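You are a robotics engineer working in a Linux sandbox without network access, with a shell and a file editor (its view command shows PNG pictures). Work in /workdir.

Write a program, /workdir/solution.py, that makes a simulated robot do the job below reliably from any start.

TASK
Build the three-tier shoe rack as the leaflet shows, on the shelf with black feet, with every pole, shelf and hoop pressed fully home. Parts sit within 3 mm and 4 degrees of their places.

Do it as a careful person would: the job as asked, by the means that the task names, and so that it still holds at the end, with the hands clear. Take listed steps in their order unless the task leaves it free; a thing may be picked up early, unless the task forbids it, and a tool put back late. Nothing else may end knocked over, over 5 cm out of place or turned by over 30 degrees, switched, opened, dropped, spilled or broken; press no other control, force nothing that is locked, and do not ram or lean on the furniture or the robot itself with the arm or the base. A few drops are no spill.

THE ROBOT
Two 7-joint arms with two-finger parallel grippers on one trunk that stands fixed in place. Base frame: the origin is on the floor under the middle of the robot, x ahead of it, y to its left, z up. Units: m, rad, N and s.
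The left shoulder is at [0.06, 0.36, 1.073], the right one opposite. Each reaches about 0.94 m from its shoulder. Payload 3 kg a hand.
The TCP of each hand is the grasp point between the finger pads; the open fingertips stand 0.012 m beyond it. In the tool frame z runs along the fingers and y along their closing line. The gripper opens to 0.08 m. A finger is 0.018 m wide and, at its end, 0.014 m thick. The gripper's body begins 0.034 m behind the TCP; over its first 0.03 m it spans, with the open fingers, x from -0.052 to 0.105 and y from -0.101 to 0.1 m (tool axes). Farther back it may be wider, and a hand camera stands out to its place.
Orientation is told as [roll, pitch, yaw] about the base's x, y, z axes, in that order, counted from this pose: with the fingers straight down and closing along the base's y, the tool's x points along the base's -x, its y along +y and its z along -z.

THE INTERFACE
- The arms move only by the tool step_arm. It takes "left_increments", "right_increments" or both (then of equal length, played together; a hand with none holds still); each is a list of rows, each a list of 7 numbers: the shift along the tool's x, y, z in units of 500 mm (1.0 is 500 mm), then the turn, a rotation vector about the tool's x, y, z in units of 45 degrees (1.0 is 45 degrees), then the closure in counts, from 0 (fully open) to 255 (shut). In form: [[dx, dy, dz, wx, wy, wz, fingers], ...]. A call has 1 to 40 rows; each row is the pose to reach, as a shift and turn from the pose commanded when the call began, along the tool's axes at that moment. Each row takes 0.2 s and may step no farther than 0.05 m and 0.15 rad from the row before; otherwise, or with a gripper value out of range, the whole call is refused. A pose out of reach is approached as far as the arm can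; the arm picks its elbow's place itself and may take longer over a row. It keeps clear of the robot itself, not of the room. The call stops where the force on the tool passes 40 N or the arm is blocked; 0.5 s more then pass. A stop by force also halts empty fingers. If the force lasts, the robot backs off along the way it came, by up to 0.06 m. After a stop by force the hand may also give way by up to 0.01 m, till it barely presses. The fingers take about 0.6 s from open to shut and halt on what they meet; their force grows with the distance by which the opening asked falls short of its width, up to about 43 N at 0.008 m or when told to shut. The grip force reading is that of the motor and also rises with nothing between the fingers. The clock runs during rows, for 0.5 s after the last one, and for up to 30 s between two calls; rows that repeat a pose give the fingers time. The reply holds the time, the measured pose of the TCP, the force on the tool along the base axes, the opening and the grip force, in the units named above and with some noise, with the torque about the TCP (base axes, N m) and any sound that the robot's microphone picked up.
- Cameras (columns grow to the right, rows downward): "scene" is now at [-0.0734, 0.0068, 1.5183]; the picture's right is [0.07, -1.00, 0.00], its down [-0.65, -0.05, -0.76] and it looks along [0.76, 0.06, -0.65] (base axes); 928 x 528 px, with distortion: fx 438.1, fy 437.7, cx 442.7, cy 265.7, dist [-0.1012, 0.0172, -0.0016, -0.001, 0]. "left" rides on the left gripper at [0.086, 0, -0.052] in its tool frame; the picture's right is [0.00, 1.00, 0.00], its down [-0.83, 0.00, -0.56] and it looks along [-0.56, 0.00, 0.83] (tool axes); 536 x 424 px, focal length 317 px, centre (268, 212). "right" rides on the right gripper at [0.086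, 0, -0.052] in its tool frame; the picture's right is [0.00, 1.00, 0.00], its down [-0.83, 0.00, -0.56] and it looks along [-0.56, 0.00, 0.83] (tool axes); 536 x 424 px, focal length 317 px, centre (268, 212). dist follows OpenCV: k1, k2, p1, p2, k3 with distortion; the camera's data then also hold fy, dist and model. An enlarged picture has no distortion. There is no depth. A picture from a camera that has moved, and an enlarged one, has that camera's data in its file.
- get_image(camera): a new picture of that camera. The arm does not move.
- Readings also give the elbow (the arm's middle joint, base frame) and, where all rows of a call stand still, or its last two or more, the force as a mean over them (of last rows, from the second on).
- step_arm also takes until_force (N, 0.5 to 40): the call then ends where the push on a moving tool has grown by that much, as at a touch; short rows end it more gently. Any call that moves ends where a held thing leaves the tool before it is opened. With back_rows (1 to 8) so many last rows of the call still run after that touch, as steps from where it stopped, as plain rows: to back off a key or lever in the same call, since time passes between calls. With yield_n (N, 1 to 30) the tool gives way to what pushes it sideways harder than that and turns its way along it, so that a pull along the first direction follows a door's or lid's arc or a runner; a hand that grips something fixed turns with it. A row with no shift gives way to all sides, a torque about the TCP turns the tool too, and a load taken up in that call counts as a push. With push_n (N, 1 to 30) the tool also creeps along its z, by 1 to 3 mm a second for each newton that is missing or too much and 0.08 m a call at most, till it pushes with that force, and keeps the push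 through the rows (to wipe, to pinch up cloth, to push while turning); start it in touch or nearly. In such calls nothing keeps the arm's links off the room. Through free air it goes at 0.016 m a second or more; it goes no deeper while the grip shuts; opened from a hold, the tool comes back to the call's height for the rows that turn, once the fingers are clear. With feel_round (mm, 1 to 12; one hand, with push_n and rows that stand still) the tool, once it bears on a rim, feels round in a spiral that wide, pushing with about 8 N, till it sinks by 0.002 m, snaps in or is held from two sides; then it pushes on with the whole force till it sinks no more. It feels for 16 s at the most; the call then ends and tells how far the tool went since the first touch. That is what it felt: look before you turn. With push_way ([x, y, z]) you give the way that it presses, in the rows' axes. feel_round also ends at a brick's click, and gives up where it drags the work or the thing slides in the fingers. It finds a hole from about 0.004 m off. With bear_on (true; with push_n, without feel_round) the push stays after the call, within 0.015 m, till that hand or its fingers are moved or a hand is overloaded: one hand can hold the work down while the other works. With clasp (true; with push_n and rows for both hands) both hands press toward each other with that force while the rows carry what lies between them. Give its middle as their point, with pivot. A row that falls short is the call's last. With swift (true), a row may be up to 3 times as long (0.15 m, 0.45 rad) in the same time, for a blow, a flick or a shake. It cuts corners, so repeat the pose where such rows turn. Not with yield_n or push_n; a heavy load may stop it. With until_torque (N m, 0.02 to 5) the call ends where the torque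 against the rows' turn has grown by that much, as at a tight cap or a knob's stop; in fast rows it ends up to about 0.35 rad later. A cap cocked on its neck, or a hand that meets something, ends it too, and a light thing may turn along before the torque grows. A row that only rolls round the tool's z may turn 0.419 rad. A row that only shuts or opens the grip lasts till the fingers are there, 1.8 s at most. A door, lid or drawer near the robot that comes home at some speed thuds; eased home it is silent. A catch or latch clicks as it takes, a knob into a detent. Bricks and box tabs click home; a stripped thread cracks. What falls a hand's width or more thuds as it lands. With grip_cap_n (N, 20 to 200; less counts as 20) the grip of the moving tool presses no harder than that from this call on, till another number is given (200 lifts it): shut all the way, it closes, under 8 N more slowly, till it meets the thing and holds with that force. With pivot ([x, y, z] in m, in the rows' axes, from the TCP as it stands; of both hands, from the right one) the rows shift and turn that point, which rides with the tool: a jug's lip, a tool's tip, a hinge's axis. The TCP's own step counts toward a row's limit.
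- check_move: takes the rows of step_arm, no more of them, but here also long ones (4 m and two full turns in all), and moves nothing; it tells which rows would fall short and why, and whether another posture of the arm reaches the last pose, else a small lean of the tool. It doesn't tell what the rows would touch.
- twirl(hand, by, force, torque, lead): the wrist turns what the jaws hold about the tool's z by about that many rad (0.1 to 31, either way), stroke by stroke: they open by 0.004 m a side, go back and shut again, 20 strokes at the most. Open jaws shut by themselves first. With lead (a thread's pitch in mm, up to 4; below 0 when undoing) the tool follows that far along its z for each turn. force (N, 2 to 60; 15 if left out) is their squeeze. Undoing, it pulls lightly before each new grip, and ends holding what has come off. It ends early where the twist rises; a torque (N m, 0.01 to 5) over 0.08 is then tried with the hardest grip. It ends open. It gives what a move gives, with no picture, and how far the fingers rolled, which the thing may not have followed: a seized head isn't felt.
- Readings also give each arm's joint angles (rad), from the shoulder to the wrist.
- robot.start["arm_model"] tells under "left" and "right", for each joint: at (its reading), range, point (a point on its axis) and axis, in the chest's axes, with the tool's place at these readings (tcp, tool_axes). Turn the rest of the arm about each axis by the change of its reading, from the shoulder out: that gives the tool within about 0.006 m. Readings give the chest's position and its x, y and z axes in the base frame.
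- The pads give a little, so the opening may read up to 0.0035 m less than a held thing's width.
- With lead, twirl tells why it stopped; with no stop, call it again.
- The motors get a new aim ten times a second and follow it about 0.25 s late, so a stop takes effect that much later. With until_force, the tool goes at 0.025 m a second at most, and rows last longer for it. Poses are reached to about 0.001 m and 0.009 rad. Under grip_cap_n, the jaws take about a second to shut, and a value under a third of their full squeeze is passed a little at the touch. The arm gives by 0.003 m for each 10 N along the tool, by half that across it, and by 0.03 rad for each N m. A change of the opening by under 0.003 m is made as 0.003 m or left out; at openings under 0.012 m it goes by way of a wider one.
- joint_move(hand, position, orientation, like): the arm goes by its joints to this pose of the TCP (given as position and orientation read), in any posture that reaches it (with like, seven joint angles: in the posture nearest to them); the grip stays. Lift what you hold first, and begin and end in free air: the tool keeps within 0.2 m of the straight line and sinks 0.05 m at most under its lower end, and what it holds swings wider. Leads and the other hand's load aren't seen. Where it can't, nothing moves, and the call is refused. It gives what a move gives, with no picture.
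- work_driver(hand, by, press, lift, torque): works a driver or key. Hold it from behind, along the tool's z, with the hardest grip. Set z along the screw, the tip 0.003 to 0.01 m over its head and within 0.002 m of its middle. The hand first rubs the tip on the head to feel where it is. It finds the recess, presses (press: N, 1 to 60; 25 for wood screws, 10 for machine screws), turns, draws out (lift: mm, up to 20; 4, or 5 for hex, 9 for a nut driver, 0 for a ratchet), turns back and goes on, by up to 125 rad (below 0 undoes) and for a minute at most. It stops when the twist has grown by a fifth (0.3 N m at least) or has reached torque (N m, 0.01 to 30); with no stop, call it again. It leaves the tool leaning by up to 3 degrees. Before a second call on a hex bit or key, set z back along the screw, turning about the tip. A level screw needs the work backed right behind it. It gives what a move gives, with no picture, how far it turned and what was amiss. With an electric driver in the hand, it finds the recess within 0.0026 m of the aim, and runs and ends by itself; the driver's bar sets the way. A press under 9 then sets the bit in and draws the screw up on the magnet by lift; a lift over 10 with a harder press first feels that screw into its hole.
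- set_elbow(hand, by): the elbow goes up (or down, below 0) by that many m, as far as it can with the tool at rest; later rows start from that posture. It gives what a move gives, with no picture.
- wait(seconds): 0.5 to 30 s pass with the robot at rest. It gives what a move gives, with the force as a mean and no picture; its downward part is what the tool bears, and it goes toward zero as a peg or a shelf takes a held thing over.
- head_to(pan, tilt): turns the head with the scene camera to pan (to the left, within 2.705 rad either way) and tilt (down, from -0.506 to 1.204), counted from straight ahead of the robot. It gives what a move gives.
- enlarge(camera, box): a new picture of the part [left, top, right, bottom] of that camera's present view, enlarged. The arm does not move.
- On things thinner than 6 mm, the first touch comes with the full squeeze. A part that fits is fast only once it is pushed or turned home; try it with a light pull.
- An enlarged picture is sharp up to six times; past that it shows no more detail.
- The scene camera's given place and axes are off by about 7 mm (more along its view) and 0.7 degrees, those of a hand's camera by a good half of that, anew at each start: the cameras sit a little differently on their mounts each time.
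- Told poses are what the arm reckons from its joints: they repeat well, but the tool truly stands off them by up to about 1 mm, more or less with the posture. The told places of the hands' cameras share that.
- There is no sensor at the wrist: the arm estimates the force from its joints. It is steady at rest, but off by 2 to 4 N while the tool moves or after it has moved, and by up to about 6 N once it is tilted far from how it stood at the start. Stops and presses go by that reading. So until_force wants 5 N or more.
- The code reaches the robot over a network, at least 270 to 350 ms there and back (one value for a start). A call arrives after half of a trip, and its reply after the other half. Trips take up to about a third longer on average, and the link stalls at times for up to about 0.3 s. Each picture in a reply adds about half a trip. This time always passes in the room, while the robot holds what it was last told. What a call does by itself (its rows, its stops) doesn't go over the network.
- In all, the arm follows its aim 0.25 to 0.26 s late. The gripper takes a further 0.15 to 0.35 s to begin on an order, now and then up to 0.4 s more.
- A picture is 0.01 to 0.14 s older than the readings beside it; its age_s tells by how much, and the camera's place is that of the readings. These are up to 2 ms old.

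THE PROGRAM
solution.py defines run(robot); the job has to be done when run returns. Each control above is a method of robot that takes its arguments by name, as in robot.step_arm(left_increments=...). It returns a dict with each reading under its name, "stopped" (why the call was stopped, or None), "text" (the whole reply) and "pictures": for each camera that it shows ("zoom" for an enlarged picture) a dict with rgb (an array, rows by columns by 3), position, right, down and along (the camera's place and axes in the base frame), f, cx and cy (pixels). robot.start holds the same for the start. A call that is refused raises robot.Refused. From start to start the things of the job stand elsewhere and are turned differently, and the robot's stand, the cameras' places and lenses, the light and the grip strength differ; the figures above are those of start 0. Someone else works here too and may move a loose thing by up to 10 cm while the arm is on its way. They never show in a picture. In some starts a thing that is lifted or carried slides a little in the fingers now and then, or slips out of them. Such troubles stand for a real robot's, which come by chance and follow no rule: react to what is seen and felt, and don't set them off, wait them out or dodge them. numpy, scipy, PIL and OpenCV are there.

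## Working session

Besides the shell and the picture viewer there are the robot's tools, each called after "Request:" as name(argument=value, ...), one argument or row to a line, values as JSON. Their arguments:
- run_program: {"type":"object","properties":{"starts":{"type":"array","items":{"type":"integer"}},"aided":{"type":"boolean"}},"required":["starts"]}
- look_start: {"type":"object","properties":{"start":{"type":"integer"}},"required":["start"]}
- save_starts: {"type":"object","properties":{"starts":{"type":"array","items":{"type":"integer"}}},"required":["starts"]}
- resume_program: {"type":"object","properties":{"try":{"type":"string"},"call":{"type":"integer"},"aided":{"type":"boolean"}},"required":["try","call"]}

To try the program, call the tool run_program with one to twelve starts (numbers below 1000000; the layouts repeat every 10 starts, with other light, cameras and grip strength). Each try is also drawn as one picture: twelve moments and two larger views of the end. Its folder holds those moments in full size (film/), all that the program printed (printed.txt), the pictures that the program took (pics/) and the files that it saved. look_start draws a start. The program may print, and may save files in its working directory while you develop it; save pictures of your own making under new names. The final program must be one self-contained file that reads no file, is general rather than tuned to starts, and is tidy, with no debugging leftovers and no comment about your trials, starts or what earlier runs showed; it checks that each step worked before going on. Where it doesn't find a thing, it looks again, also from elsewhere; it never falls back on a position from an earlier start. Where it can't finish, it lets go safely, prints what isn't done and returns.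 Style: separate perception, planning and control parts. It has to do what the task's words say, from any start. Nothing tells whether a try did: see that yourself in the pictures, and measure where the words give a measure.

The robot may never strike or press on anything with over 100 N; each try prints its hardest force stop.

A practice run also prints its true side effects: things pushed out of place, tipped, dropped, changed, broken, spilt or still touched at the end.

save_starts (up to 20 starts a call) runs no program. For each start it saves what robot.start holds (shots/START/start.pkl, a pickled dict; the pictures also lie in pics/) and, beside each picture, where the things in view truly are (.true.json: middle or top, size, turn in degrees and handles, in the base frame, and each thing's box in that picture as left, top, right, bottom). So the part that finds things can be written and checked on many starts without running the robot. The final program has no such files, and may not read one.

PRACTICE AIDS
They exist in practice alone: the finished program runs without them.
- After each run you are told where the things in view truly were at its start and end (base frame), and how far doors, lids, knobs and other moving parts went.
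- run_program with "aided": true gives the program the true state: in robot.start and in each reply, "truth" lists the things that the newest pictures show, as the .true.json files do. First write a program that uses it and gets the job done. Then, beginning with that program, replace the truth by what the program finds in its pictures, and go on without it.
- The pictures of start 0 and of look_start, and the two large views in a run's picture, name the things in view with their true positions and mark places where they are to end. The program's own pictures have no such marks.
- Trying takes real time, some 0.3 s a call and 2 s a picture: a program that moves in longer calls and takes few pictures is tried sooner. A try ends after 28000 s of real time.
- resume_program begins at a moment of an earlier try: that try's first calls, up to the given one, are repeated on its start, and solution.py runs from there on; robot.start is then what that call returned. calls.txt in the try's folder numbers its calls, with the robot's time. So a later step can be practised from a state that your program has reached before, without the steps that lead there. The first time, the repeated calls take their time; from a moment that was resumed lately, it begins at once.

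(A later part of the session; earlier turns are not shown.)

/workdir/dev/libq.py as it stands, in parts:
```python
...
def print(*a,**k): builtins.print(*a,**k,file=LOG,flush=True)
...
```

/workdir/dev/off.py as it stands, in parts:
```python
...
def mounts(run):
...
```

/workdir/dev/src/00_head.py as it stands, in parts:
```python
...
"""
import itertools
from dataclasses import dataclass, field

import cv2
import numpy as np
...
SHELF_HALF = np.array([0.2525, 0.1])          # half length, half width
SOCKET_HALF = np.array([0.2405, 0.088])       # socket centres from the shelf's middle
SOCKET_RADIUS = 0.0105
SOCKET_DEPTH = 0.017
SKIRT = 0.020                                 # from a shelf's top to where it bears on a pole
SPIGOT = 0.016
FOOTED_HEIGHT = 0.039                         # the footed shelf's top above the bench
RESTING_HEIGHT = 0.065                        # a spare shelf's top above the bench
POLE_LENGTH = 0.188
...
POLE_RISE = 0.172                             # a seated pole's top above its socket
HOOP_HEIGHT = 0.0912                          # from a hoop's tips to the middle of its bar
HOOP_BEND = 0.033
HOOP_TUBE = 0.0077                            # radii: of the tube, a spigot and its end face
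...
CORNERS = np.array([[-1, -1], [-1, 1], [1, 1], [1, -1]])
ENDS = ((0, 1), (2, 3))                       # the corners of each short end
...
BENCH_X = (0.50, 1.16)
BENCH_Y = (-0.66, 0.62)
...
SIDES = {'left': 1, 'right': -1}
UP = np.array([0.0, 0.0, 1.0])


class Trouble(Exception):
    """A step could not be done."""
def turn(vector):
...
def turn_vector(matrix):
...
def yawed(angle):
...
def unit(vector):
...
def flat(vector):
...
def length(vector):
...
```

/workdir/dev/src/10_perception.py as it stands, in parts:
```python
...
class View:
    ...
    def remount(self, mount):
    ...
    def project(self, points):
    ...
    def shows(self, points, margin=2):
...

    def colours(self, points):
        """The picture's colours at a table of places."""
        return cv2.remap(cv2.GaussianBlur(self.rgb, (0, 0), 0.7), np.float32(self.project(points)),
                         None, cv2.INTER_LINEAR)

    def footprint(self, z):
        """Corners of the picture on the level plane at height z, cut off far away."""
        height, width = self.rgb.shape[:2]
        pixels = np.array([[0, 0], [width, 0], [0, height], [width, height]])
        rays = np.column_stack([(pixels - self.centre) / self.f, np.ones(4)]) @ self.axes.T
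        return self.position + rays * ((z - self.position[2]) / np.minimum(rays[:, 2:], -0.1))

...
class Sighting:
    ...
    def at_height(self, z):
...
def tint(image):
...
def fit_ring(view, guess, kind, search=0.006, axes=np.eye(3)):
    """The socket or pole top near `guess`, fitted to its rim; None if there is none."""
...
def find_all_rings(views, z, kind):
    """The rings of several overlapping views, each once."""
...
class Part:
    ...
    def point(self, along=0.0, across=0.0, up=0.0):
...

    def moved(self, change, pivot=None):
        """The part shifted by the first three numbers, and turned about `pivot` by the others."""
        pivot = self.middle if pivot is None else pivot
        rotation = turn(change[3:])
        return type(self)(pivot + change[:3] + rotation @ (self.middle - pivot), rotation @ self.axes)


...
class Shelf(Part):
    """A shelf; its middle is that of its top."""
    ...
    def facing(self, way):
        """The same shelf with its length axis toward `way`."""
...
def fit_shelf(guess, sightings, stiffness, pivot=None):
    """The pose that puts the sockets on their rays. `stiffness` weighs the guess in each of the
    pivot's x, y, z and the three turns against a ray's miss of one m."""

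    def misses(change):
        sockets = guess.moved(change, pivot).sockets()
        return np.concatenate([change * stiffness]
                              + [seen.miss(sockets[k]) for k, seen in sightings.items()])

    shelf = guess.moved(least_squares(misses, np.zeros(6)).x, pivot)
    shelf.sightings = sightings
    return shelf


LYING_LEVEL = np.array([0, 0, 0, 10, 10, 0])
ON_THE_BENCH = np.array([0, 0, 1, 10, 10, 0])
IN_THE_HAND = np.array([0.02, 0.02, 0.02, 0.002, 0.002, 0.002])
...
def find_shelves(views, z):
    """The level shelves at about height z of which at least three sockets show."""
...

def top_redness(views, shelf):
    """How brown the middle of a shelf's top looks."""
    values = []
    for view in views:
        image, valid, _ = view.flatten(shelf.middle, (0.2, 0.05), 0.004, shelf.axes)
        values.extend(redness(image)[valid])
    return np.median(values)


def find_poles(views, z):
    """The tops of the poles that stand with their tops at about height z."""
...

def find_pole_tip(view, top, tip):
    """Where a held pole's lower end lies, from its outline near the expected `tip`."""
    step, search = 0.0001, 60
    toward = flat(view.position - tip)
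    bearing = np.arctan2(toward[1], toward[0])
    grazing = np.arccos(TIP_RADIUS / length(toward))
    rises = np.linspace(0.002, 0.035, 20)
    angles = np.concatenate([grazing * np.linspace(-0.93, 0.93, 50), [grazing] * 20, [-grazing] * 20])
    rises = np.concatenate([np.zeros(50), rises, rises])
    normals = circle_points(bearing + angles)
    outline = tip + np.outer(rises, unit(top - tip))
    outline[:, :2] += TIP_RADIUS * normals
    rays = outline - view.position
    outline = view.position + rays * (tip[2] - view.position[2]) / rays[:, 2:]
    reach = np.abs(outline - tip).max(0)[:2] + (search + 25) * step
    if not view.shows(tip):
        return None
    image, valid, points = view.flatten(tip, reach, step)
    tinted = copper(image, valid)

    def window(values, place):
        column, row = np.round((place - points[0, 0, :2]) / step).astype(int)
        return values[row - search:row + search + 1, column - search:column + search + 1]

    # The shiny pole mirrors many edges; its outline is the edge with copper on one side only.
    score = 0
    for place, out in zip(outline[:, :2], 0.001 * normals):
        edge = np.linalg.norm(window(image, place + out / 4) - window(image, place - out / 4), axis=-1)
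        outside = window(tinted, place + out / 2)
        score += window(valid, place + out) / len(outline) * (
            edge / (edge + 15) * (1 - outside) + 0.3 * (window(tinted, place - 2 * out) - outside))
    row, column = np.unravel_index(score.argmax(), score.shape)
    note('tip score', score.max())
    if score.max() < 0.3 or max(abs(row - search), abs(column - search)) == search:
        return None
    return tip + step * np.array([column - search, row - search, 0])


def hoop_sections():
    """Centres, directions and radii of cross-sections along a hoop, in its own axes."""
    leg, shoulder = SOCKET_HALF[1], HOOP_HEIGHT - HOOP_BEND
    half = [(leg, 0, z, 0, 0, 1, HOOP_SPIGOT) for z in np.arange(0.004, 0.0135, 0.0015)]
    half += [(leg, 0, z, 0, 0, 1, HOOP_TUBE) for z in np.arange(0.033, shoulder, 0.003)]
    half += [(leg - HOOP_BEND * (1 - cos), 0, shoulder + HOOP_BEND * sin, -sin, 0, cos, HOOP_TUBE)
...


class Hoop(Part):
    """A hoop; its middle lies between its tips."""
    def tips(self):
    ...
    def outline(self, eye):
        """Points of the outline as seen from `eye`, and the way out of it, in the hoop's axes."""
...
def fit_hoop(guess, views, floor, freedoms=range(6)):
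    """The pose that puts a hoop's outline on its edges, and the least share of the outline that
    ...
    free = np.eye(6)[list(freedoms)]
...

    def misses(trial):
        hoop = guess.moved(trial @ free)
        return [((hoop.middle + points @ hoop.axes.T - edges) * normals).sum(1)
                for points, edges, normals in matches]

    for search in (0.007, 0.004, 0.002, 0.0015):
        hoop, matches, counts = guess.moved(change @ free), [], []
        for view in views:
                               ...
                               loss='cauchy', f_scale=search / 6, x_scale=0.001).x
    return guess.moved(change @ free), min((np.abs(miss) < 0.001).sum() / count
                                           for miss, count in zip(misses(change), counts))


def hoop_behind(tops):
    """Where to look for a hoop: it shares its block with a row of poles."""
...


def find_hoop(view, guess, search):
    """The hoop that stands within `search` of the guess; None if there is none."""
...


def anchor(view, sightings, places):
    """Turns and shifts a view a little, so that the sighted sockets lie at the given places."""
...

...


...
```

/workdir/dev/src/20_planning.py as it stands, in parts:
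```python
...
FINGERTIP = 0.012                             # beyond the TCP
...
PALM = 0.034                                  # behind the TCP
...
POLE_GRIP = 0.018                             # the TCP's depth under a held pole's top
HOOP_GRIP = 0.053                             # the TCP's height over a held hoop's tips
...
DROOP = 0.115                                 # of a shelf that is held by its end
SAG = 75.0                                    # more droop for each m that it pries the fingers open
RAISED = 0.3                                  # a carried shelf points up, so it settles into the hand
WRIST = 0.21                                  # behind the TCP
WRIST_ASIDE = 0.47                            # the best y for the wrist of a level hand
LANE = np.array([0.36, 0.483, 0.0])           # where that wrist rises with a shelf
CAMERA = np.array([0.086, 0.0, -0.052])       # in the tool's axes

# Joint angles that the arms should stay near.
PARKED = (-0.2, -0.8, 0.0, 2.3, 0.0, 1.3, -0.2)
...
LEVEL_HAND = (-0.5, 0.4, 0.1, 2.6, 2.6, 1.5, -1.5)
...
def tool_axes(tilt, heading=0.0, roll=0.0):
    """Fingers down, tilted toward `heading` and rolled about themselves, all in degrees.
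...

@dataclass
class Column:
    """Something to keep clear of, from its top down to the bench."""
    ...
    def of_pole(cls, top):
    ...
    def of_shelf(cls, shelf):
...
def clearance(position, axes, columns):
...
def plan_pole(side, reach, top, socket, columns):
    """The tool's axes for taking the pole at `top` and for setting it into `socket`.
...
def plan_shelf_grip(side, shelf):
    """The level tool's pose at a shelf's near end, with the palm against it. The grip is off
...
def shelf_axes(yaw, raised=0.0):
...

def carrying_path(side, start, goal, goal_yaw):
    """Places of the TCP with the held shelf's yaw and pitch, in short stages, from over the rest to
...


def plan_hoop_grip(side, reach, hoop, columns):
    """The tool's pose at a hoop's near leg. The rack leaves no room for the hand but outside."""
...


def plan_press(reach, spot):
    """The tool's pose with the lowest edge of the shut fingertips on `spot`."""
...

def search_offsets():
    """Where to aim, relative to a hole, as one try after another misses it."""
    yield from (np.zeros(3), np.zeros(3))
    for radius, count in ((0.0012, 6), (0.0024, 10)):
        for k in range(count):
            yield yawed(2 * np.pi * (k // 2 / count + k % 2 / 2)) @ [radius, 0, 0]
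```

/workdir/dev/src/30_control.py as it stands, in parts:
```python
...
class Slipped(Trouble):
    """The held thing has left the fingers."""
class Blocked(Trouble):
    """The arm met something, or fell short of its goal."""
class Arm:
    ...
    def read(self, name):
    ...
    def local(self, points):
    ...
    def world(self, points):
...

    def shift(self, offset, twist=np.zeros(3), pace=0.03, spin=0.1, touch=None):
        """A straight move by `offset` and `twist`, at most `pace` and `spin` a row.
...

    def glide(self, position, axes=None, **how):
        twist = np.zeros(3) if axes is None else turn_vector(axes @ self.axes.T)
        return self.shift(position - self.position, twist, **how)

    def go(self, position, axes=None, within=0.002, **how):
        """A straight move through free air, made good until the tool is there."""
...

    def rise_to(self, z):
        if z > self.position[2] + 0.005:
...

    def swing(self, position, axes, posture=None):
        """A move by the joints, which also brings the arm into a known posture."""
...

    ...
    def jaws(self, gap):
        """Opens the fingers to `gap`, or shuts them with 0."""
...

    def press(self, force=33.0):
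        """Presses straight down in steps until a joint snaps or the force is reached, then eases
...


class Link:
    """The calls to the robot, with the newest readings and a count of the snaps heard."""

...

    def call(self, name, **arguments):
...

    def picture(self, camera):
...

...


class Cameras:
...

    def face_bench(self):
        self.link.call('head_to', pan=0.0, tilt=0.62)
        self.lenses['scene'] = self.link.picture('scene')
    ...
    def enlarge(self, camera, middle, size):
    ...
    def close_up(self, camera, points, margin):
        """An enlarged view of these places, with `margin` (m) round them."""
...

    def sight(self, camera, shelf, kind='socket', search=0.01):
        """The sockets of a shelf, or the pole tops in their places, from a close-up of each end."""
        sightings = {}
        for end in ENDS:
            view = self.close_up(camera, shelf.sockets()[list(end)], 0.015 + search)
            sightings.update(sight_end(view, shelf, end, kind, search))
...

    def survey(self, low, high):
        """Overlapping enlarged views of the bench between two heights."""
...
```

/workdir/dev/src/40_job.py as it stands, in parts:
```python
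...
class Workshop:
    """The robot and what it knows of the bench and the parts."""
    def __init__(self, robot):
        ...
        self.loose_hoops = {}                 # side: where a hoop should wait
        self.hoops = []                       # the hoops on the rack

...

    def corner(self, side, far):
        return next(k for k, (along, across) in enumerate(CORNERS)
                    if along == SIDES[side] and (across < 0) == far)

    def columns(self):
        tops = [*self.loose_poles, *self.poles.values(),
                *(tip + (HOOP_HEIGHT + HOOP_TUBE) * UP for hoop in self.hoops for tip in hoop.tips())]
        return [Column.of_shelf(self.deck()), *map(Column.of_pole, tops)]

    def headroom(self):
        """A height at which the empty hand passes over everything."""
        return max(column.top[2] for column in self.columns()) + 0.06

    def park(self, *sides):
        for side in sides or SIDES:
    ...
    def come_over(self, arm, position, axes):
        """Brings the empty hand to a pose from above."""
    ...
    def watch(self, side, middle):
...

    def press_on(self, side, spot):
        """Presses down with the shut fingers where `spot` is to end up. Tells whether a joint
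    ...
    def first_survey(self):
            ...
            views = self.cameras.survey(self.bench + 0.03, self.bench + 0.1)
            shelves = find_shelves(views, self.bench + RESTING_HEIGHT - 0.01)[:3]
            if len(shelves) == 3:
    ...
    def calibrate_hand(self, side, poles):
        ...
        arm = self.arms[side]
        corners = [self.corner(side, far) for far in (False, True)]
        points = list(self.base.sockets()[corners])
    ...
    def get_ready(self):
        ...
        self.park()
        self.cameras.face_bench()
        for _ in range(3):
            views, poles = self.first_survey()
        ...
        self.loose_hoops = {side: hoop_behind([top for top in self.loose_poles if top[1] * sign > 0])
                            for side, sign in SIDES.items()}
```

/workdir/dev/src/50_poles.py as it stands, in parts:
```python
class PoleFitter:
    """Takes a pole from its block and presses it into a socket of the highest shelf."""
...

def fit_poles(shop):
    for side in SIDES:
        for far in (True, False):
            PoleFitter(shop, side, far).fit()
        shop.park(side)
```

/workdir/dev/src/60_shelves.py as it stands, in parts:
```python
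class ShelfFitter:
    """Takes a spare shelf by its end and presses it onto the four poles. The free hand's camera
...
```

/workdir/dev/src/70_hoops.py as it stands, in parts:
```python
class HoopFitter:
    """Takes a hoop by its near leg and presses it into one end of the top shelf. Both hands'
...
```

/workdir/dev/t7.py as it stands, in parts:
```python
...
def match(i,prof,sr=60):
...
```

```bash
cd /workdir; R=runs/040_start9 W=175 dev/l.sh -a 603 643 | sed -e 's/ q \[[^]]*\]//' -e 's/  */ /g' | grep -v anchor | sed -e 's/STOP row.*changed by as much/TOUCH/'; grep "^T" runs/040_start9/log.txt | awk '$2>500'| grep -v hoop
```

```text
runs/040_start9
603 r 1021.7 [0.6739,-0.2799,1.2054] [0.004,-0.85,0.93] F [-2.9,2.7,8.9] M [-0.33,-0.53,-0.21] g 0.015 41.8 
604 r 1023.2 [0.6737,-0.2797,1.2036] [-0.007,-0.851,0.94] F [-3.0,1.3,13.6] M [-0.22,-0.44,-0.28] g 0.015 42.0 
605 r 1024.5 [0.6731,-0.2801,1.2009] [-0.007,-0.859,0.941] F [-3.1,0.3,16.0] M [-0.18,-0.42,-0.31] g 0.015 41.8 
606 r 1025.7 [0.6734,-0.2799,1.2008] [-0.005,-0.859,0.939] F [-4.5,0.6,21.6] M [-0.11,-0.46,-0.1] g 0.015 41.9 
607 r 1026.8 [0.6736,-0.2798,1.2008] [-0.005,-0.857,0.939] F [-4.6,0.8,26.1] M [-0.1,-0.37,-0.13] g 0.015 42.5 
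608 r 1028.3 [0.6737,-0.2796,1.2009] [0.002,-0.85,0.934] F [-2.9,2.0,-0.3] M [-0.27,-0.6,-0.33] g 0.015 42.2 
# 608 press (False 1.2008) [[ 0.001 -0.0001 -0.0155]
# 610 look 0.8403 ((2.3000 -0.3000 -14.8000) (2.1000 -0.3000 -6.6000)) [ 12.3 -46.2 -0.8]
611 r 1031.1 [0.6739,-0.2797,1.2013] [0.012,-0.843,0.923] F [-3.9,1.6,-0.4] M [-0.16,-0.11,-0.36] g 0.0358 0.1 
612 r 1033.2 [0.6431,-0.322,1.2476] [0.012,-0.843,0.923] F [-2.1,0.5,-1.4] M [0.03,-0.07,-0.28] g 0.0358 0.1 
613 joint l 1036.5 [0.3795,0.4695,1.2498] [0.002,-0.258,0.004] F [0.1,-1.0,1.3] M [0.2,0.08,0.07] g 0.0 32.6 
614 r 1038.0 [0.6431,-0.3217,1.2475] [0.012,-0.843,0.923] F [-3.4,0.6,-1.0] M [-0.12,-0.12,-0.25] g 0.0 32.4 
615 r 1039.2 [0.6431,-0.3225,1.3075] [0.012,-0.84,0.923] F [-1.3,0.5,-1.7] M [-0.09,-0.12,-0.15] g 0.0 32.6 
616 joint r 1042.7 [0.8194,-0.2749,1.3065] [-0.003,0.485,-3.088] F [-2.7,-0.6,0.1] M [-0.01,-0.3,0.28] g 0.0 32.1 
617 r 1043.8 [0.8189,-0.276,1.2909] [0.005,0.494,-3.084] F [-2.6,1.4,-1.4] M [-0.18,-0.44,0.04] g 0.0 32.7 
618 r 1045.0 [0.8193,-0.2747,1.2838] [-0.005,0.485,-3.089] F [-2.7,-0.4,-1.8] M [0.01,-0.36,0.03] g 0.0 32.1 
619 r 1046.0 [0.8192,-0.2748,1.2823] [0.005,0.494,-3.084] F [-1.8,0.7,-1.4] M [-0.08,-0.18,0.11] g 0.0 32.5 
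620 r 1049.2 [0.8194,-0.2755,1.2668] [0.005,0.492,-3.084] F [-0.7,2.3,-0.3] M [-0.17,-0.18,0.16] g 0.0 32.4 STOP row 12 (right hand): t
621 r 1050.7 [0.819,-0.2757,1.2654] [0.005,0.498,-3.084] F [-0.3,2.3,3.3] M [-0.16,-0.31,0.19] g 0.0 32.5 
622 r 1052.2 [0.819,-0.2758,1.2634] [0.005,0.498,-3.084] F [0.9,1.4,7.9] M [-0.05,-0.31,0.13] g 0.0 32.9 
623 r 1053.7 [0.8195,-0.2754,1.2622] [0.005,0.492,-3.086] F [-0.4,1.3,11.2] M [-0.1,-0.3,0.17] g 0.0 32.4 
624 r 1055.1 [0.8187,-0.2755,1.2587] [0.005,0.494,-3.086] F [1.4,1.0,15.0] M [-0.1,-0.12,0.02] g 0.0 32.4 {'heard': 'snap'}
625 r 1056.6 [0.8198,-0.2756,1.2594] [0.005,0.489,-3.086] F [-1.9,0.8,-1.3] M [-0.09,-0.09,0.05] g 0.0 32.4 
# 625 press_on True -0.0023
626 r 1057.7 [0.8191,-0.2757,1.2783] [0.005,0.489,-3.086] F [-1.0,0.6,-1.8] M [-0.28,-0.12,-0.23] g 0.0 32.9 
627 r 1058.8 [0.8194,-0.2761,1.3078] [0.005,0.489,-3.086] F [-1.7,1.1,-3.4] M [0.0,-0.18,-0.11] g 0.0 32.6 
628 joint r 1060.5 [0.7058,-0.2748,1.3075] [-0.002,0.089,-3.079] F [-0.5,-0.2,-0.4] M [0.12,-0.03,-0.25] g 0.0 32.7 
629 r 1061.7 [0.7108,-0.2754,1.2878] [-0.002,0.085,-3.079] F [-0.4,0.2,-2.0] M [-0.09,0.01,0.03] g 0.0 32.5 
630 r 1062.8 [0.7106,-0.2753,1.2812] [0.007,0.086,-3.07] F [-0.5,-0.9,-0.2] M [0.17,0.02,0.03] g 0.0 32.4 
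631 r 1063.9 [0.7108,-0.2744,1.2811] [-0.002,0.087,-3.079] F [-1.0,-0.6,-0.7] M [0.24,0.02,-0.08] g 0.0 32.6 
632 r 1068.1 [0.7105,-0.2753,1.2576] [-0.002,0.092,-3.079] F [-0.9,-0.1,-0.7] M [0.08,-0.18,-0.07] g 0.0 32.6 STOP row 16 (right hand):
633 r 1069.6 [0.7102,-0.2753,1.2571] [-0.002,0.092,-3.079] F [-0.4,-0.1,6.2] M [0.06,-0.26,-0.05] g 0.0 32.7 
634 r 1071.0 [0.7104,-0.2752,1.2564] [-0.002,0.094,-3.079] F [-1.8,0.1,12.6] M [-0.04,-0.13,-0.02] g 0.0 32.8 
635 r 1072.5 [0.7103,-0.2751,1.2563] [-0.002,0.098,-3.079] F [-0.9,-0.1,21.0] M [-0.04,-0.09,-0.03] g 0.0 32.4 
636 r 1073.8 [0.7098,-0.275,1.2564] [-0.004,0.096,-3.081] F [-0.2,0.4,27.5] M [-0.08,-0.08,-0.06] g 0.0 32.2 
637 r 1074.8 [0.7098,-0.2751,1.2563] [-0.004,0.096,-3.081] F [-1.4,1.5,29.1] M [-0.07,-0.04,-0.04] g 0.0 33.3 
638 r 1076.1 [0.7105,-0.2754,1.2562] [0.0,0.089,-3.074] F [0.9,2.0,32.8] M [-0.12,0.02,-0.15] g 0.0 32.2 
639 r 1078.0 [0.7108,-0.2753,1.2567] [-0.002,0.084,-3.074] F [-1.2,1.5,1.6] M [-0.13,-0.2,-0.1] g 0.0 32.7 
# 639 press_on False -0.0027
640 r 1079.2 [0.7103,-0.2751,1.2755] [-0.002,0.087,-3.082] F [-0.6,-0.8,-1.1] M [0.19,-0.14,-0.02] g 0.0 32.0 
641 r 1080.4 [0.7106,-0.2749,1.3069] [-0.002,0.087,-3.082] F [-0.2,0.5,-1.7] M [0.12,-0.02,-0.23] g 0.0 32.1 
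642 joint r 1085.2 [0.3802,-0.4704,1.2501] [0.002,-0.262,0.001] F [-1.6,0.8,-2.2] M [-0.14,-0.39,0.06] g 0.0 32.8 
# 643 TRUE hoopright base [ 0.765 -0.035 0.759] -90.0 poles4 [-0.5,-0.3,857.0] zmax 0.857 poles4 [-1.5,-0.0,1048.0] zmax 1.048 grid [-1.0,0.0,952.0] wood [-2.0,0.0,1145.0] co
# 643 SAVED hoopright real 1547
T 555 copper pole [0.851, 0.206, 1.048] -95.0 0
T 555 copper pole [0.675, 0.205, 1.048] -7.0 0
T 566 wood-topped shelf [0.763, -0.035, 1.145] 90.0 0
T 606 wood-topped shelf [0.766, -0.034, 1.145] 90.0 0
T 624 copper pole [0.85, -0.276, 1.048] -87.0 1
T 624 copper pole [0.674, -0.275, 1.048] -177.0 1
```

```bash
cd /workdir; cat runs/0{37,40}_start*/log.txt | grep "^T" | sed -e 's/^T [0-9]* //' -e 's/ \[.*//' | sort | uniq -c; grep -h "^T" runs/040_start9/log.txt | grep -E "block|rest|leaf|footed" | head -20; for s in 1 2 3 7 8 9 10 11; do echo "== $s: $(grep -E '^# [0-9]+ (press_on|locate)' runs/040_start$s/log.txt | awk '{ if ($3=="press_on") printf "%s%.1f ", ($4=="True"?"S":""), $5*1000; else printf "| "}')"; done;  for s in 1 2 3 7 8 9 10 11; do echo "== $s: $(grep -E '^# [0-9]+ (enter)' runs/040_start$s/log.txt | awk '{printf "%.1f ", $4*1000}') tipscore $(grep 'tip score' runs/040_start$s/log.txt | awk '{print $5}' | sort | head -1) hoopshare $(grep -E '^# [0-9]+ (find_hoop)' runs/040_start$s/log.txt | awk '{printf "%.2f ", $NF}') held $(grep -E '^# [0-9]+ look 0\.' runs/040_start$s/log.txt | awk '{print $4}' | sort | head -1)"; done
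```

```text
    213 copper hoop
   1167 copper pole
     12 drying block
     22 drying rest
      2 flat trainer
      5 footed shelf
    301 grid shelf
     14 shoe rack leaflet
    266 wood-topped shelf
T 11 drying rest [0.85, 0.422, 0.762] -90.0 0
T 17 shoe rack leaflet [1.089, -0.035, 0.873] -90.0 0
T 20 drying rest [0.85, -0.492, 0.762] -90.0 0
== 1: | | 0.0 -0.4 -0.7 -0.7 | 2.7 1.9 1.7 1.9 S-1.2 -1.9 S-1.6 -2.3 
== 2: | | -0.7 -0.9 -0.5 -0.9 | | 2.4 1.6 0.9 0.8 S-3.2 -4.0 S-0.0 -1.2 
== 3: | | 0.2 -0.1 -0.7 -0.8 | | 1.9 1.6 1.8 2.4 S-1.2 -3.1 S-2.0 -2.4 
== 7: | | -0.5 -0.8 -1.0 -1.3 | | 1.8 1.5 1.0 1.1 S-1.0 -2.3 S-2.2 -3.0 
== 8: | | -0.3 -0.6 -0.9 -1.1 | | 1.9 1.3 1.3 1.5 S-1.3 -2.2 S-0.6 -1.5 
== 9: | | -0.1 -0.3 -1.0 -1.2 | | 1.9 1.3 1.6 1.9 S-0.9 -1.8 S-2.3 -2.7 
== 10: | | -0.2 -0.6 -0.8 -0.9 | | 2.2 2.7 1.5 2.0 S-2.5 -3.2 S-1.5 -2.3 
== 11: | | 0.9 0.5 -1.2 -1.3 | 1.5 0.9 2.3 2.4 S-1.6 -2.2 S-1.8 -2.5 
== 1: 6.6 6.2 6.3 8.1 7.1 1.0 8.1 7.9 6.5  tipscore 0.9109 hoopshare 0.92 0.96 0.93 0.95  held 0.8214
== 2: 7.4 7.9 6.8 0.7 9.8 7.9 6.8 8.9 0.6 6.2  tipscore 0.7833 hoopshare 0.88 0.92 0.90 0.99  held 0.8053
== 3: 7.9 8.4 7.9 5.9 6.6 6.2 8.0 6.5  tipscore 0.8928 hoopshare 0.88 0.95 0.88 0.90  held 0.8049
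== 7: 6.5 5.8 7.5 6.2 7.6 8.7 7.6 8.3  tipscore 0.7991 hoopshare 0.96 0.96 0.87 0.89  held 0.7982
== 8: 5.5 7.1 7.2 6.6 6.5 0.2 7.3 6.5 7.8  tipscore 0.7898 hoopshare 0.96 0.97 0.89 0.91  held 0.8115
== 9: 7.3 0.8 6.9 -0.5 5.7 6.2 5.4 7.9 6.2 6.1  tipscore 0.8522 hoopshare 0.92 0.96 0.83 0.88  held 0.7895
== 10: 8.7 8.8 6.5 8.9 1.6 6.9 0.3 6.4 7.8 7.3  tipscore 0.8558 hoopshare 0.87 0.92 0.87 0.95  held 0.7899
== 11: 5.2 5.3 7.5 8.9 8.4 8.0 6.8 7.8  tipscore 0.8569 hoopshare 0.89 0.96 0.90 0.94  held 0.8125
```

```bash
cd /workdir; python - <<'E'
import glob,re,numpy as np
snap=[]
for f in sorted(glob.glob('runs/040_start*/log.txt')):
    L=open(f).read().splitlines(); out=''
    rows=[re.search(r"off \((.*?)\) vs",l).group(1) for l in L if ' off ' in l and ' look ' in l]
    idx=[i for i,l in enumerate(L) if ' off ' in l and ' look ' in l]
    arr=[np.array([float(x) for x in re.findall(r'-?\d+\.\d+',r)]).reshape(4,3) for r in rows]
    for k,a in enumerate(arr):
        if a[2:,2].mean()<3 and (k==0 or arr[k-1][2:,2].mean()>3): out+=' | far %s near %.0f'%(a[2:,2].round(1),a[:2,2].mean())
        if a[:2,2].mean()<-2: out+=' end %s lat %.1f'%(a[:,2].round(1),np.abs(a[:,:2]).max())
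    print(f[9:17],out)
    fs=[]
    for i,l in enumerate(L):
        if 'snap' in l and not l.startswith('#'):
            p=[x for x in L[:i] if x[0].isdigit()][-1]
            fs.append(max(float(re.search(r'F \[(.*?)\]',x).group(1).split(',')[2]) for x in (l,p)))
    print('   snap F',fs)
    print('   hoop',[re.search(r'\(\(.*\)\)',l).group(0).replace('000','') for l in L if re.match(r'# \d+ look 0\.',l) and float(re.findall(r'-?\d+\.\d+',l)[3])<0][::2])
E
grep anchor runs/040_start9/log.txt | head -6
```

```text
start1/l  | far [-5.6 -5.2] near 6 end [-10.3 -11.1 -11.8 -11.1] lat 0.6 | far [-6.5 -6.2] near 6 end [-10.7 -10.5 -13.4 -13.5] lat 0.6
   snap F [20.9, 23.5, 26.4, 28.3, 26.8, 24.1, 19.8, 21.5, 14.9, 14.2]
   hoop ['((2.1 0.2 -11.2) (2.0 0.2 -5.8))', '((0.7 0.2 -9.9) (0.6 0.1 -5.3))']
start10/  | far [-5.  -5.3] near 6 end [-11.1 -11.6 -11.9 -11.4] lat 0.6 | far [-5.3 -5.6] near 6 end [-10.3 -10.1 -11.7 -12. ] lat 0.6
   snap F [21.4, 18.3, 27.4, 28.7, 31.1, 32.2, 17.8, 23.9, 22.1, 9.0]
   hoop ['((1.4 -0.3 -9.3) (1.4 -0.2 -5.6))', '((0.7 -0.8 -11.2) (0.7 -0.6 -6.4))']
start11/  | far [-5.6 -5.7] near 8 end [-11.4 -11.7 -10.6 -10.3] lat 1.4 | far [-5.5 -5.9] near 6 end [-10.4 -10.3 -13.4 -13.4] lat 1.1
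   snap F [24.9, 22.8, 25.0, 19.6, 21.4, 28.3, 26.8, 31.9, 22.3, 14.9]
   hoop ['((1.1 -0.3 -6.6) (1.1 -0.2 -4.9))', '((0.6 0.7 -11.0) (0.5 0.1 -5.9))']
start2/l  | far [-5.7 -5.5] near 7 end [-10.6 -10.8 -12.9 -12.7] lat 1.2 | far [-5.3 -5.2] near 7 end [-11.2 -10.9 -11.6 -11.9] lat 0.8
   snap F [19.5, 22.8, 22.3, 20.6, 20.0, 24.4, 16.4, 22.3, 8.1, 7.7]
   hoop ['((0.7 -0.7 -11.4) (0.7 -0.4 -9.4))', '((0.6 -0.0 -11.5) (0.5 -0.4 -7.6))']
start3/l  | far [-6.3 -6.2] near 7 end [-11.5 -11.4 -11.  -11.2] lat 0.7 | far [-5.4 -4.7] near 6 end [-11.4 -11.8 -12.  -11.6] lat 1.0
   snap F [23.8, 20.0, 22.7, 22.9, 25.0, 29.0, 21.1, 29.4, 9.1, 17.2]
   hoop ['((0.5 0.2 -12.2) (0.5 -0.2 -9.3))', '((1.2 -0.2 -12.4) (1.0 0.2 -5.2))']
start7/l  | far [-6.4 -5.8] near 6 end [-10.9 -10.9 -12.  -11.9] lat 0.8 | far [-5.6 -5.9] near 8 end [-11.9 -12.1 -12.1 -11.8] lat 0.6
   snap F [20.9, 24.6, 22.0, 21.4, 20.6, 27.4, 21.0, 26.1, 9.5, 15.3]
   hoop ['((1.1 0.3 -12.1) (1.1 -0.0 -7.8))', '((1.1 0.2 -11.5) (1.0 0.5 -6.0))']
start8/l  | far [-5.6 -6. ] near 6 end [-11.3 -10.9 -11.7 -12. ] lat 0.1 | far [-5.6 -5.3] near 5 end [-11.8 -11.3 -11.7 -12.1] lat 0.6
   snap F [25.1, 23.6, 19.7, 18.5, 27.6, 27.5, 22.8, 23.3, 16.6, 12.7]
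   hoop ['((1.1 0.1 -11.4) (1.0 -0.2 -5.2))', '((0.9 0.3 -10.5) (0.8 -0.2 -5.3))']
start9/l  | far [-4.3 -4.1] near 6 end [-11.2 -11.5 -11.6 -11.3] lat 0.5 | far [-5.5 -6.4] near 4 end [-11.1 -11.1 -11.9 -11.9] lat 0.2
   snap F [22.7, 22.6, 22.7, 27.5, 26.0, 26.7, 21.9, 17.9, 10.7, 15.0]
   hoop ['((1.2 0.8 -12.4) (1.1 0.3 -8.5))', '((1.3 -0.3 -10.5) (1.2 -0.6 -5.2))']
# 527    anchor (1.0000 0.8083)
# 527    anchor (1.0000 1.0000)
# 530    anchor (0.9917 0.6083)
# 530    anchor (0.7083 0.8167)
# 533    anchor (0.9833 0.6333)
# 533    anchor (0.6917 0.7500)
```

```bash
cd /workdir && cp -r dev/src dev/src_040 && python - <<'E'
def edit(p, *pairs):
    s=open(p).read()
    for a,b in pairs:
        if isinstance(a,tuple):
            i=s.index(a[0]); j=s.index(a[1],i) if a[1] else len(s); s=s[:i]+b+s[j:]
        else:
            assert s.count(a)==1,(p,a,s.count(a)); s=s.replace(a,b)
    open(p,'w').write(s)

edit('dev/src/00_head.py',
('import itertools\n','import itertools\nfrom contextlib import suppress\n'),
('from dataclasses import dataclass, field\n','from dataclasses import dataclass, field\nfrom functools import cached_property\n'),
("SPIGOT = 0.016\n","SPIGOT = 0.016\nBOARD = 0.003                                 # the wood on the top shelf\n"),
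("SOCKET_DEPTH = 0.017\n",""),
("UP = np.array([0.0, 0.0, 1.0])\n","UP = np.array([0.0, 0.0, 1.0])\nZERO = np.zeros(3)\n"))

edit('dev/src/10_perception.py',
(('    def colours(self','    def footprint'),'''    @cached_property
    def smooth(self):
        return cv2.GaussianBlur(self.rgb, (0, 0), 0.7)

    def colours(self, points):
        """The picture's colours at a table of places."""
        return cv2.remap(self.smooth, np.float32(self.project(points)), None, cv2.INTER_LINEAR)

'''),
(('    def moved(self, change','@dataclass\nclass Shelf'),'''    def moved(self, shift, twist=ZERO, pivot=None):
        """The part shifted, and turned about `pivot` or else its middle."""
        pivot = self.middle if pivot is None else pivot
        rotation = turn(twist)
        return type(self)(pivot + shift + rotation @ (self.middle - pivot), rotation @ self.axes)


'''),
("guess.moved(change, pivot).sockets()","guess.moved(*np.split(change, 2), pivot).sockets()"),
("guess.moved(least_squares(misses, np.zeros(6)).x, pivot)","guess.moved(*np.split(least_squares(misses, np.zeros(6)).x, 2), pivot)"),
('def top_redness(','''def find_deck(views, deck, kinds):
    """Where a shelf of the rack has been shifted to; None if it isn't seen. `kinds` tells for its
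    corners whether a socket or a pole's top shows there."""
    rises = {'socket': 0.0, 'pole': POLE_RISE}
    rings = {kind: find_all_rings(views, deck.middle[2] + rises[kind], kind)
             for kind in set(kinds.values())}
    marks = [(k, ring.point) for k, kind in kinds.items() for ring in rings[kind]
             if length(flat(ring.point - deck.sockets()[k])) < 0.15]
    fits = []
    for chosen in itertools.combinations(marks, min(len(kinds), 3)):
        corners, points = map(np.array, zip(*chosen))
        if len(set(corners)) == len(corners):
            model, seen = (CORNERS[corners] * SOCKET_HALF) @ [1, 1j], points @ [1, 1j, 0]
            yaw = np.angle(np.vdot(model - model.mean(), seen))
            middles = seen - model * np.exp(1j * yaw)
            fits.append((np.abs(middles - middles.mean()).max(), yaw, middles.mean()))
    misfit, yaw, middle = min(fits, key=lambda fit: fit[0], default=(np.inf, 0, 0))
    note('find_deck', len(marks), misfit, yaw, middle)
    return Shelf(np.array([middle.real, middle.imag, deck.middle[2]]), yawed(yaw)) if misfit < 0.003 else None


def top_redness('''),
(('def find_pole_tip','    toward = flat(view.position - tip)'),'''class Pole(Part):
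    """A pole; its middle is that of its lower end."""

    @property
    def top(self):
        return self.point(up=POLE_LENGTH)


def fit_pole(view, guess, grip):
    """A held pole, swung about `grip` till its lower end lies on the outline that the view shows
    near the guess, and how well that fits (1 at best)."""
    step, search, tip = 0.0001, 60, guess.middle
'''),
("np.outer(rises, unit(top - tip))","np.outer(rises, guess.axes[:, 2])"),
("    if not view.shows(tip):\n        return None\n","    if not view.shows(tip):\n        return guess, 0.0\n"),
(("    note('tip score'","def hoop_sections"),'''    if max(abs(row - search), abs(column - search)) == search:
        return guess, 0.0
    shift = step * np.array([column - search, row - search, 0])
    return guess.moved(ZERO, np.cross(tip - grip, shift) / length(tip - grip) ** 2, grip), score.max()


'''),
('''    def misses(trial):
        hoop = guess.moved(trial @ free)
        return''','''    def changed(trial):
        return guess.moved(*np.split(trial @ free, 2))

    def misses(trial):
        hoop = changed(trial)
        return'''),
("hoop, matches, counts = guess.moved(change @ free), [], []","hoop, matches, counts = changed(change), [], []"),
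(("    return guess.moved(change @ free), min(","def hoop_behind"),'''    return changed(change), min((np.abs(miss) < 0.001).sum() / count
                                for miss, count in zip(misses(change), counts))


'''),
(("def find_hoop(","def anchor("),'''def likeliest_hoop(views, hoops, shifts):
    """Of these hoops, each with each shift, the one with most copper inside its outline."""
    def scores(hoop, view):
        points, normals = hoop.outline(view.position)
        chosen = np.flatnonzero(points[:, 2] > SPIGOT)[::2]
        places = hoop.middle + points[chosen] @ hoop.axes.T + shifts[:, None]
        inside, outside = (tint(view.colours(places + reach * normals[chosen] @ hoop.axes.T))
                           for reach in (-0.004, 0.004))
        return (np.clip(inside - outside, -0.25, 0.25) * view.shows(places, 10)).sum(1)

    table = np.array([sum(scores(hoop, view) for view in views) for hoop in hoops])
    hoop, shift = np.unravel_index(table.argmax(), table.shape)
    return hoops[hoop].moved(shifts[shift])


def find_hoop(view, guess, search):
    """The hoop that stands within `search` of the guess; None if there is none."""
    steps = np.arange(-search, search, 0.004)
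    hoop = likeliest_hoop([view], [guess.moved(ZERO, yaw * UP) for yaw in np.arange(-0.4, 0.41, 0.05)],
                          np.array(list(itertools.product(steps, steps, [0.0]))))
    hoop, share = fit_hoop(hoop, [view], guess.middle[2] + SPIGOT, freedoms=(0, 1, 2, 5))
    note('find_hoop', hoop.middle, hoop.axes[:, 0], share)
    return hoop if share > 0.55 else None


def find_slid_hoop(views, guess, grip, tool, floor):
    """A hoop that has slid between the finger pads, turned on them, or turned about its held leg."""
    steps = np.arange(-0.016, 0.017, 0.004)
    hoops = [guess.moved(ZERO, yaw * guess.axes[:, 2], grip).moved(ZERO, angle * tool[:, 1], grip)
             for yaw in np.arange(-0.24, 0.25, 0.04) for angle in np.arange(-0.48, 0.49, 0.04)]
    shifts = np.array(list(itertools.product(steps, [0.0], steps))) @ tool.T
    return fit_hoop(likeliest_hoop(views, hoops, shifts), views, floor)


'''))

edit('dev/src/20_planning.py',
(('def carrying_path','def plan_hoop_grip'),'''def rising_path(side, start, height):
    """Places of the TCP with the held shelf's axes, in short stages, up beside the rack. The shelf
    is turned in a little, as the wrist can't roll to point straight away from the shoulder."""
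    yaw = -TURNED_IN * SIDES[side]
    lane = LANE * [1, SIDES[side], 0] + WRIST * yawed(yaw)[:, 0]
    yield lane + (start[2] + 0.05) * UP, shelf_axes(yaw, RAISED / 3)
    for z in np.linspace(start[2] + 0.12, height, 2 + int((height - start[2] - 0.12) / 0.08)):
        yield lane - 0.015 * yawed(yaw)[:, 0] + z * UP, shelf_axes(yaw, RAISED)


def swinging_path(side, goal, goal_yaw):
    """The same from there to over the rack. The shelf swings round before it comes forward, which
    keeps the arm off the wall."""
    yaw = -TURNED_IN * SIDES[side]
    first = LANE * [1, SIDES[side], 0] + goal[2] * UP
    last = goal - WRIST * yawed(goal_yaw)[:, 0]
    for share in np.linspace(0, 1, 7)[1:]:
        heading = yaw + share * (goal_yaw - yaw)
        wrist = first + (last - first) * [share ** 2, share, share]
        yield wrist + WRIST * yawed(heading)[:, 0], shelf_axes(heading, RAISED)


'''),
("WRIST = 0.21 ","TURNED_IN = 0.08\nWRIST = 0.21 "),
("CAMERA = np.array([0.086, 0.0, -0.052])       # in the tool's axes\n","CAMERA = np.array([0.086, 0.0, -0.052])       # in the tool's axes\nPRESSES = (33.0, 38.0, 45.0)                  # forces that are tried in turn on a joint\n"),
(("def search_offsets",None),'''def search_offsets():
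    """Where to aim, relative to a hole, as one try after another misses it."""
    yield from (ZERO, ZERO, ZERO)
    for k in (0, 3, 1, 4, 2, 5):
        yield yawed(k * np.pi / 3) @ [0.0012, 0, 0]


'''))

edit('dev/src/30_control.py',
("twist=np.zeros(3), pace=0.03","twist=ZERO, pace=0.03"),
("twist = np.zeros(3) if axes is None","twist = ZERO if axes is None"),
(("    def rise_to","    def swing"),""),
(("    def press(self","class Link"),'''    def press(self, force, drift=ZERO):
        """Presses down in steps until a joint snaps or the force is reached, then eases off. The
        tool goes sideways by `drift` for each m that it sinks. The arm bends under the load, which
        is made good and then taken back. Tells whether it snapped, and the lowest height."""
        start, axes, idle = self.position, self.axes, self.read('force')[2]
        offset, twist, snaps = ZERO, ZERO, self.link.snaps

        def goal():
            return start + (start[2] - self.position[2]) * (drift - UP)

        for _ in range(14):
            borne = self.read('force')[2] - idle
            if borne > force - 1.5 or self.link.snaps > snaps:
                break
            step = goal() - self.position - np.clip((force - borne) / 3000, 0.0015, 0.005) * UP
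            bend = turn_vector(axes @ self.axes.T)
            if not self.shift(step, bend, pace=0.002, touch=30):
                return self.link.snaps > snaps, self.position[2]
            offset, twist = offset + step, twist + bend
        lowest = self.position[2]
        self.shift(goal() - start - offset, -twist, pace=0.005)
        return self.link.snaps > snaps, lowest

    def back_off(self, gap):
        """Opens the fingers to `gap` and draws them back along themselves."""
        self.jaws(gap)
        self.shift(-0.065 * self.axes[:, 2], pace=0.012)


'''),
('''    def face_bench(self):
        self.link.call('head_to', pan=0.0, tilt=0.62)''','''    def turn_head(self, pan, tilt):
        self.link.call('head_to', pan=pan, tilt=tilt)'''),
("search=0.01):","search=0.01, ends=ENDS):"),
("        for end in ENDS:\n","        for end in ends:\n"),
(("    def survey(",None),'''    def survey(self, camera, low, high):
        """Overlapping enlarged views of the bench between two heights."""
        whole = np.array(self.lenses[camera]['rgb'].shape[1::-1])
        corners = np.array(list(itertools.product(BENCH_X, BENCH_Y, (low, high))))
        pixels = np.clip(self.pixels(camera, corners), 0, whole)
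        span = np.ptp(pixels, axis=0)
        counts = np.ceil(span / ([210, 112] if camera == 'scene' else whole / 2)).astype(int)
        return [self.enlarge(camera, pixels.min(0) + span * (np.array(cell) + 0.5) / counts,
                             span / counts + 16)
                for cell in itertools.product(range(counts[0]), range(counts[1]))]


'''))

edit('dev/src/40_job.py',
("self.hoops = []                       # the hoops on the rack","self.hoops = {}                       # side: the hoop on that end of the rack"),
(("    def corner(self","    def headroom"),'''    def corner(self, side, far):
        return next(k for k, (along, across) in enumerate(CORNERS)
                    if along == SIDES[side] and (across < 0) == far)

    def end(self, side):
        """The near and the far corner of one end of the rack."""
        return [self.corner(side, far) for far in (False, True)]

    def columns(self, but=None):
        tops = [*self.loose_poles, *self.poles.values(),
                *(tip + (HOOP_HEIGHT + HOOP_TUBE) * UP for hoop in self.hoops.values() for tip in hoop.tips())]
        return [Column.of_shelf(self.deck()), *(Column.of_pole(top) for top in tops if top is not but)]

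'''),
(("    def press_on(","            shelves = find_shelves"),'''    def hands_clear(self):
        """Lets go, and takes both hands away as far as they can go."""
        for side, arm in self.arms.items():
            with suppress(Trouble):
                if not arm.parked:
                    arm.back_off(0.046)
                self.park(side)

    def press_on(self, side, spot, force, drift=ZERO):
        """Presses down with the shut fingers where `spot` is to end up. Tells whether a joint
        snapped, and how far above the spot the fingers stopped."""
        arm = self.arms[side]
        position, axes = plan_press(arm.reach, spot)
        arm.jaws(0)
        self.come_over(arm, position + 0.03 * UP, axes)
        arm.go(position + 0.022 * UP, axes, within=0.001)
        if arm.glide(position - 0.008 * UP, pace=0.002, touch=7):
            raise Trouble('nothing was felt where a part was to be pressed')
        snapped, lowest = arm.press(force, drift)
        note('press_on', snapped, lowest - position[2])
        arm.shift(0.02 * UP)
        return snapped, lowest - position[2]

    def first_survey(self):
        """Finds the three shelves and the poles; the footed shelf is the lowest."""
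        for pan, tilt in ((0.0, 0.62), (0.12, 0.72), (-0.12, 0.52)):
            self.cameras.turn_head(pan, tilt)
            views = self.cameras.survey('scene', self.bench + 0.03, self.bench + 0.1)
'''),
("corners = [self.corner(side, far) for far in (False, True)]","corners = self.end(side)"),
("        self.cameras.face_bench()\n",""),
("""                            for side, sign in SIDES.items()}
""","""                            for side, sign in SIDES.items()}

    def look_again(self):
        \"\"\"Finds the rack and the loose poles anew, from the head or else from a raised hand.\"\"\"
        deck = self.deck()
        kinds = {k: 'pole' if k in self.poles else 'socket'
                 for side in SIDES if side not in self.hoops for k in self.end(side)}
        highest = deck.point(up=POLE_RISE if self.tiers < 3 else 0.0)
        for camera in ('scene', *SIDES):
            self.park()
            if camera in SIDES:
                self.watch(camera, highest)
            views = self.cameras.survey(camera, self.bench + 0.03, highest[2])
            found = find_deck(views, deck, kinds)
            if found is None:
                continue
            self.base = Shelf(flat(found.middle) + self.base.middle[2] * UP, found.axes)
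            self.poles = {k: found.sockets(POLE_RISE)[k] for k in self.poles}
            loose = [pole.point for pole in find_poles(views, self.bench + POLE_LENGTH)
                     if all(length(pole.miss(top)) > 0.01 for top in self.poles.values())]
            note('look_again', camera, self.base.middle, self.base.yaw, np.round(loose, 4).tolist())
            if len(loose) >= len(self.loose_poles):
                self.loose_poles = loose[:len(self.loose_poles)]
                self.park()
                return
        raise Trouble('a loose pole is missing' if found else 'the rack was not found again')


class Fitter:
    \"\"\"Fits one part with one hand. A subclass has the stages: take, carry, engage, press_home.\"\"\"

    OPEN = 0.036                              # the fingers' opening round the part
    GAPS = (0.0, 0.08)                        # and its bounds while they hold it

    def __init__(self, shop, side, name):
        self.shop, self.side, self.name = shop, side, name
        self.other = next(other for other in SIDES if other != side)
        self.arm = shop.arms[side]
        self.held = None                      # the part in the hand, in the tool's axes
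        self.trail = []                       # its poses on the way from where it was taken

    def fit(self):
        \"\"\"Begins anew after a trouble, with the part put back and a new look at the bench.\"\"\"
        for attempt in range(3):
            if attempt:
                self.shop.look_again()
            try:
                self.take()
                self.carry()
                self.engage()
            except Trouble as trouble:
                print(f'Trouble with the {self.name}: {trouble}.')
                note('RETRY', self.name, trouble)
                self.put_back()
            else:
                self.press_home()
                return
        raise Trouble(f'the {self.name} could not be set in its place')

    def holds(self):
        return self.arm.closure == 255 and self.GAPS[0] < self.arm.gap < self.GAPS[1]

    def grip(self, part):
        self.arm.jaws(0)
        if not self.holds():
            raise Trouble('the fingers did not close on it')
        self.remember(part)
        self.trail = [part]

    def check_grip(self):
        if not self.holds():
            raise Slipped('it slipped out of the fingers')

    def in_hand(self):
        return type(self.held)(self.arm.world(self.held.middle), self.arm.axes @ self.held.axes)

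    def remember(self, part):
        self.held = type(part)(self.arm.local(part.middle), self.arm.axes.T @ part.axes)

    def tool_pose(self, part):
        \"\"\"The tool's pose that brings the held part to that pose.\"\"\"
        axes = part.axes @ self.held.axes.T
        return part.middle - axes @ self.held.middle, axes

    def bring(self, part, **how):
        \"\"\"Carries the part to that pose, and notes it for the way back.\"\"\"
        self.trail.append(part)
        self.arm.go(*self.tool_pose(part), **how)
        self.check_grip()

    def put_back(self):
        \"\"\"Takes a held part back the way it came, feeling its way, and lets go.\"\"\"
        with suppress(Slipped):
            while self.trail and self.holds():
                self.check_grip()
                pose = self.tool_pose(self.trail.pop())
                self.arm.glide(*pose, pace=0.005, spin=0.02, touch=10)
                if len(self.trail) == 1:
                    self.arm.glide(*pose, touch=10)
        self.trail = []
        if not self.arm.parked:
            self.arm.back_off(self.OPEN)
"""))

open('dev/src/50_poles.py','w').write('''class PoleFitter(Fitter):
    """Takes a pole from its block and presses it into a socket of the highest shelf."""

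    GAPS = (0.019, 0.027)

    def __init__(self, shop, side, far):
        super().__init__(shop, side, f'{"far" if far else "near"} {side} pole')
        self.corner = shop.corner(side, far)
        self.chosen = self.socket = None      # the pole's top in its block, and where it is to go
        self.setting = self.upright = None    # the tool's axes and the pole's over the socket

    def choose(self):
        """The lower tier uses up the far poles, which the rack would later hem in."""
        poles = sorted((top for top in self.shop.loose_poles if top[1] * SIDES[self.side] > 0),
                       key=lambda top: top[0])
        if not poles:
            raise Trouble(f'no pole is left on the {self.side}')
        return poles[-1 if self.shop.tiers == 1 else 0]

    def see_top(self, top, search):
        """A pole's top, seen by the hand camera from just above."""
        for rise in (0.0, 0.02):
            if rise:
                self.arm.shift(rise * UP)
            seen = fit_ring(self.shop.cameras.whole(self.side), top, 'pole', search)
            if seen:
                return seen.at_height(top[2])
        raise Trouble(f'the top of the {self.name} was not seen')

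    def grip_under(self, top, axes):
        arm = self.arm
        arm.go(top + 0.018 * UP, axes, within=0.0006)
        if not arm.glide(top - POLE_GRIP * UP, pace=0.005, touch=8):
            raise Blocked('the hand touched something on its way down')
        # The closing fingers draw the pole to their middle.
        top, tip = (arm.world(arm.local(end) * [1, 0, 1]) for end in (top, top - POLE_LENGTH * UP))
        self.grip(Pole(tip, turn(np.cross(UP, unit(top - tip)))))

    def take(self):
        shop, arm = self.shop, self.arm
        self.chosen, self.socket = self.choose(), shop.deck().sockets()[self.corner]
        taking, self.setting = plan_pole(self.side, arm.reach, self.chosen, self.socket,
                                         shop.columns(but=self.chosen))
        self.upright = self.setting @ taking.T
        arm.jaws(self.OPEN)
        shop.come_over(arm, self.chosen + 0.04 * UP, taking)
        self.grip_under(self.see_top(self.chosen, 0.012), taking)
        self.bring(self.in_hand().moved(0.035 * UP), pace=0.012, within=0.004)

    def hovering(self):
        """The pole over its socket, set off so that the camera sees both."""
        lens = flat(self.setting @ CAMERA) - flat(self.setting @ self.held.middle)
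        aside = -0.5 * max(0.09 - length(lens), 0) * unit(lens)
        return Pole(self.socket + 0.035 * UP + aside, self.upright)

    def carry(self):
        pole, goal = self.in_hand(), self.hovering()
        self.bring(pole.moved(max(goal.middle[2] - pole.middle[2], 0) * UP), within=0.004)
        self.bring(goal)

    def look(self):
        """Measures the pole's tip and the socket in one picture. A pole that has turned in the
        fingers is first set upright."""
        arm, cameras = self.arm, self.shop.cameras
        for _ in range(3):
            self.check_grip()
            guess = self.in_hand()
            view = cameras.close_up(self.side, [self.socket, guess.middle], 0.02)
            pole, score = fit_pole(view, guess, arm.position)
            if score < 0.65:
                view = cameras.close_up(self.side, [self.socket, guess.middle], 0.07)
                guesses = [guess.moved(ZERO, angle * arm.axes[:, 1], arm.position)
                           for angle in np.arange(-0.4, 0.41, 0.05)]
                pole, score = max((fit_pole(view, turned, arm.position) for turned in guesses),
                                  key=lambda fit: fit[1])
            note('tip score', score, pole.middle - guess.middle)
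            if score < 0.5:
                raise Trouble('its lower end was not seen')
            self.remember(pole)
            if length(flat(pole.axes[:, 2])) < 0.03:
                break
            note('SLID pole', pole.axes[:, 2])
            arm.go(*self.tool_pose(self.hovering()), pace=0.01, spin=0.04)
        seen = fit_ring(view, self.socket, 'socket', 0.008)
        note('look', seen and (seen.quality, seen.radius, seen.at_height(self.socket[2]) - self.socket))
        if not seen:
            raise Trouble('its socket was not seen')
        self.socket = seen.at_height(self.socket[2])

    def move_tip(self, place, **how):
        return self.arm.shift(place - self.in_hand().middle, **how)

    def engage(self):
        for offset in search_offsets():
            self.look()
            for height, pace in ((0.014, 0.005), (0.005, 0.002), (-0.012, 0.0012)):
                if not self.move_tip(self.socket + offset + height * UP, pace=pace, touch=9):
                    break
            pole = self.in_hand()
            depth = self.socket[2] - pole.middle[2]
            note('enter', depth, pole.middle - self.socket, pole.top - self.socket)
            if depth > 0.0025:
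                return
            if depth < -0.001:                # an early touch: it has slid down in the fingers
                note('SLID down', depth)
                self.remember(pole.moved(depth * pole.axes[:, 2]))
            self.move_tip(self.hovering().middle)
        raise Trouble('it did not find its socket')

    def press_home(self):
        """A pole is home when it has snapped in and its top shows plumb over the socket."""
        shop, arm = self.shop, self.arm
        shop.loose_poles = [top for top in shop.loose_poles if top is not self.chosen]
        shop.poles[self.corner] = plumb = self.socket + POLE_RISE * UP
        snapped = False
        for tolerance in (0.0018, 0.002, 0.003):
            arm.shift(flat(self.socket - self.in_hand().top))
            snapped = snapped or any(arm.press(force)[0] for force in PRESSES)
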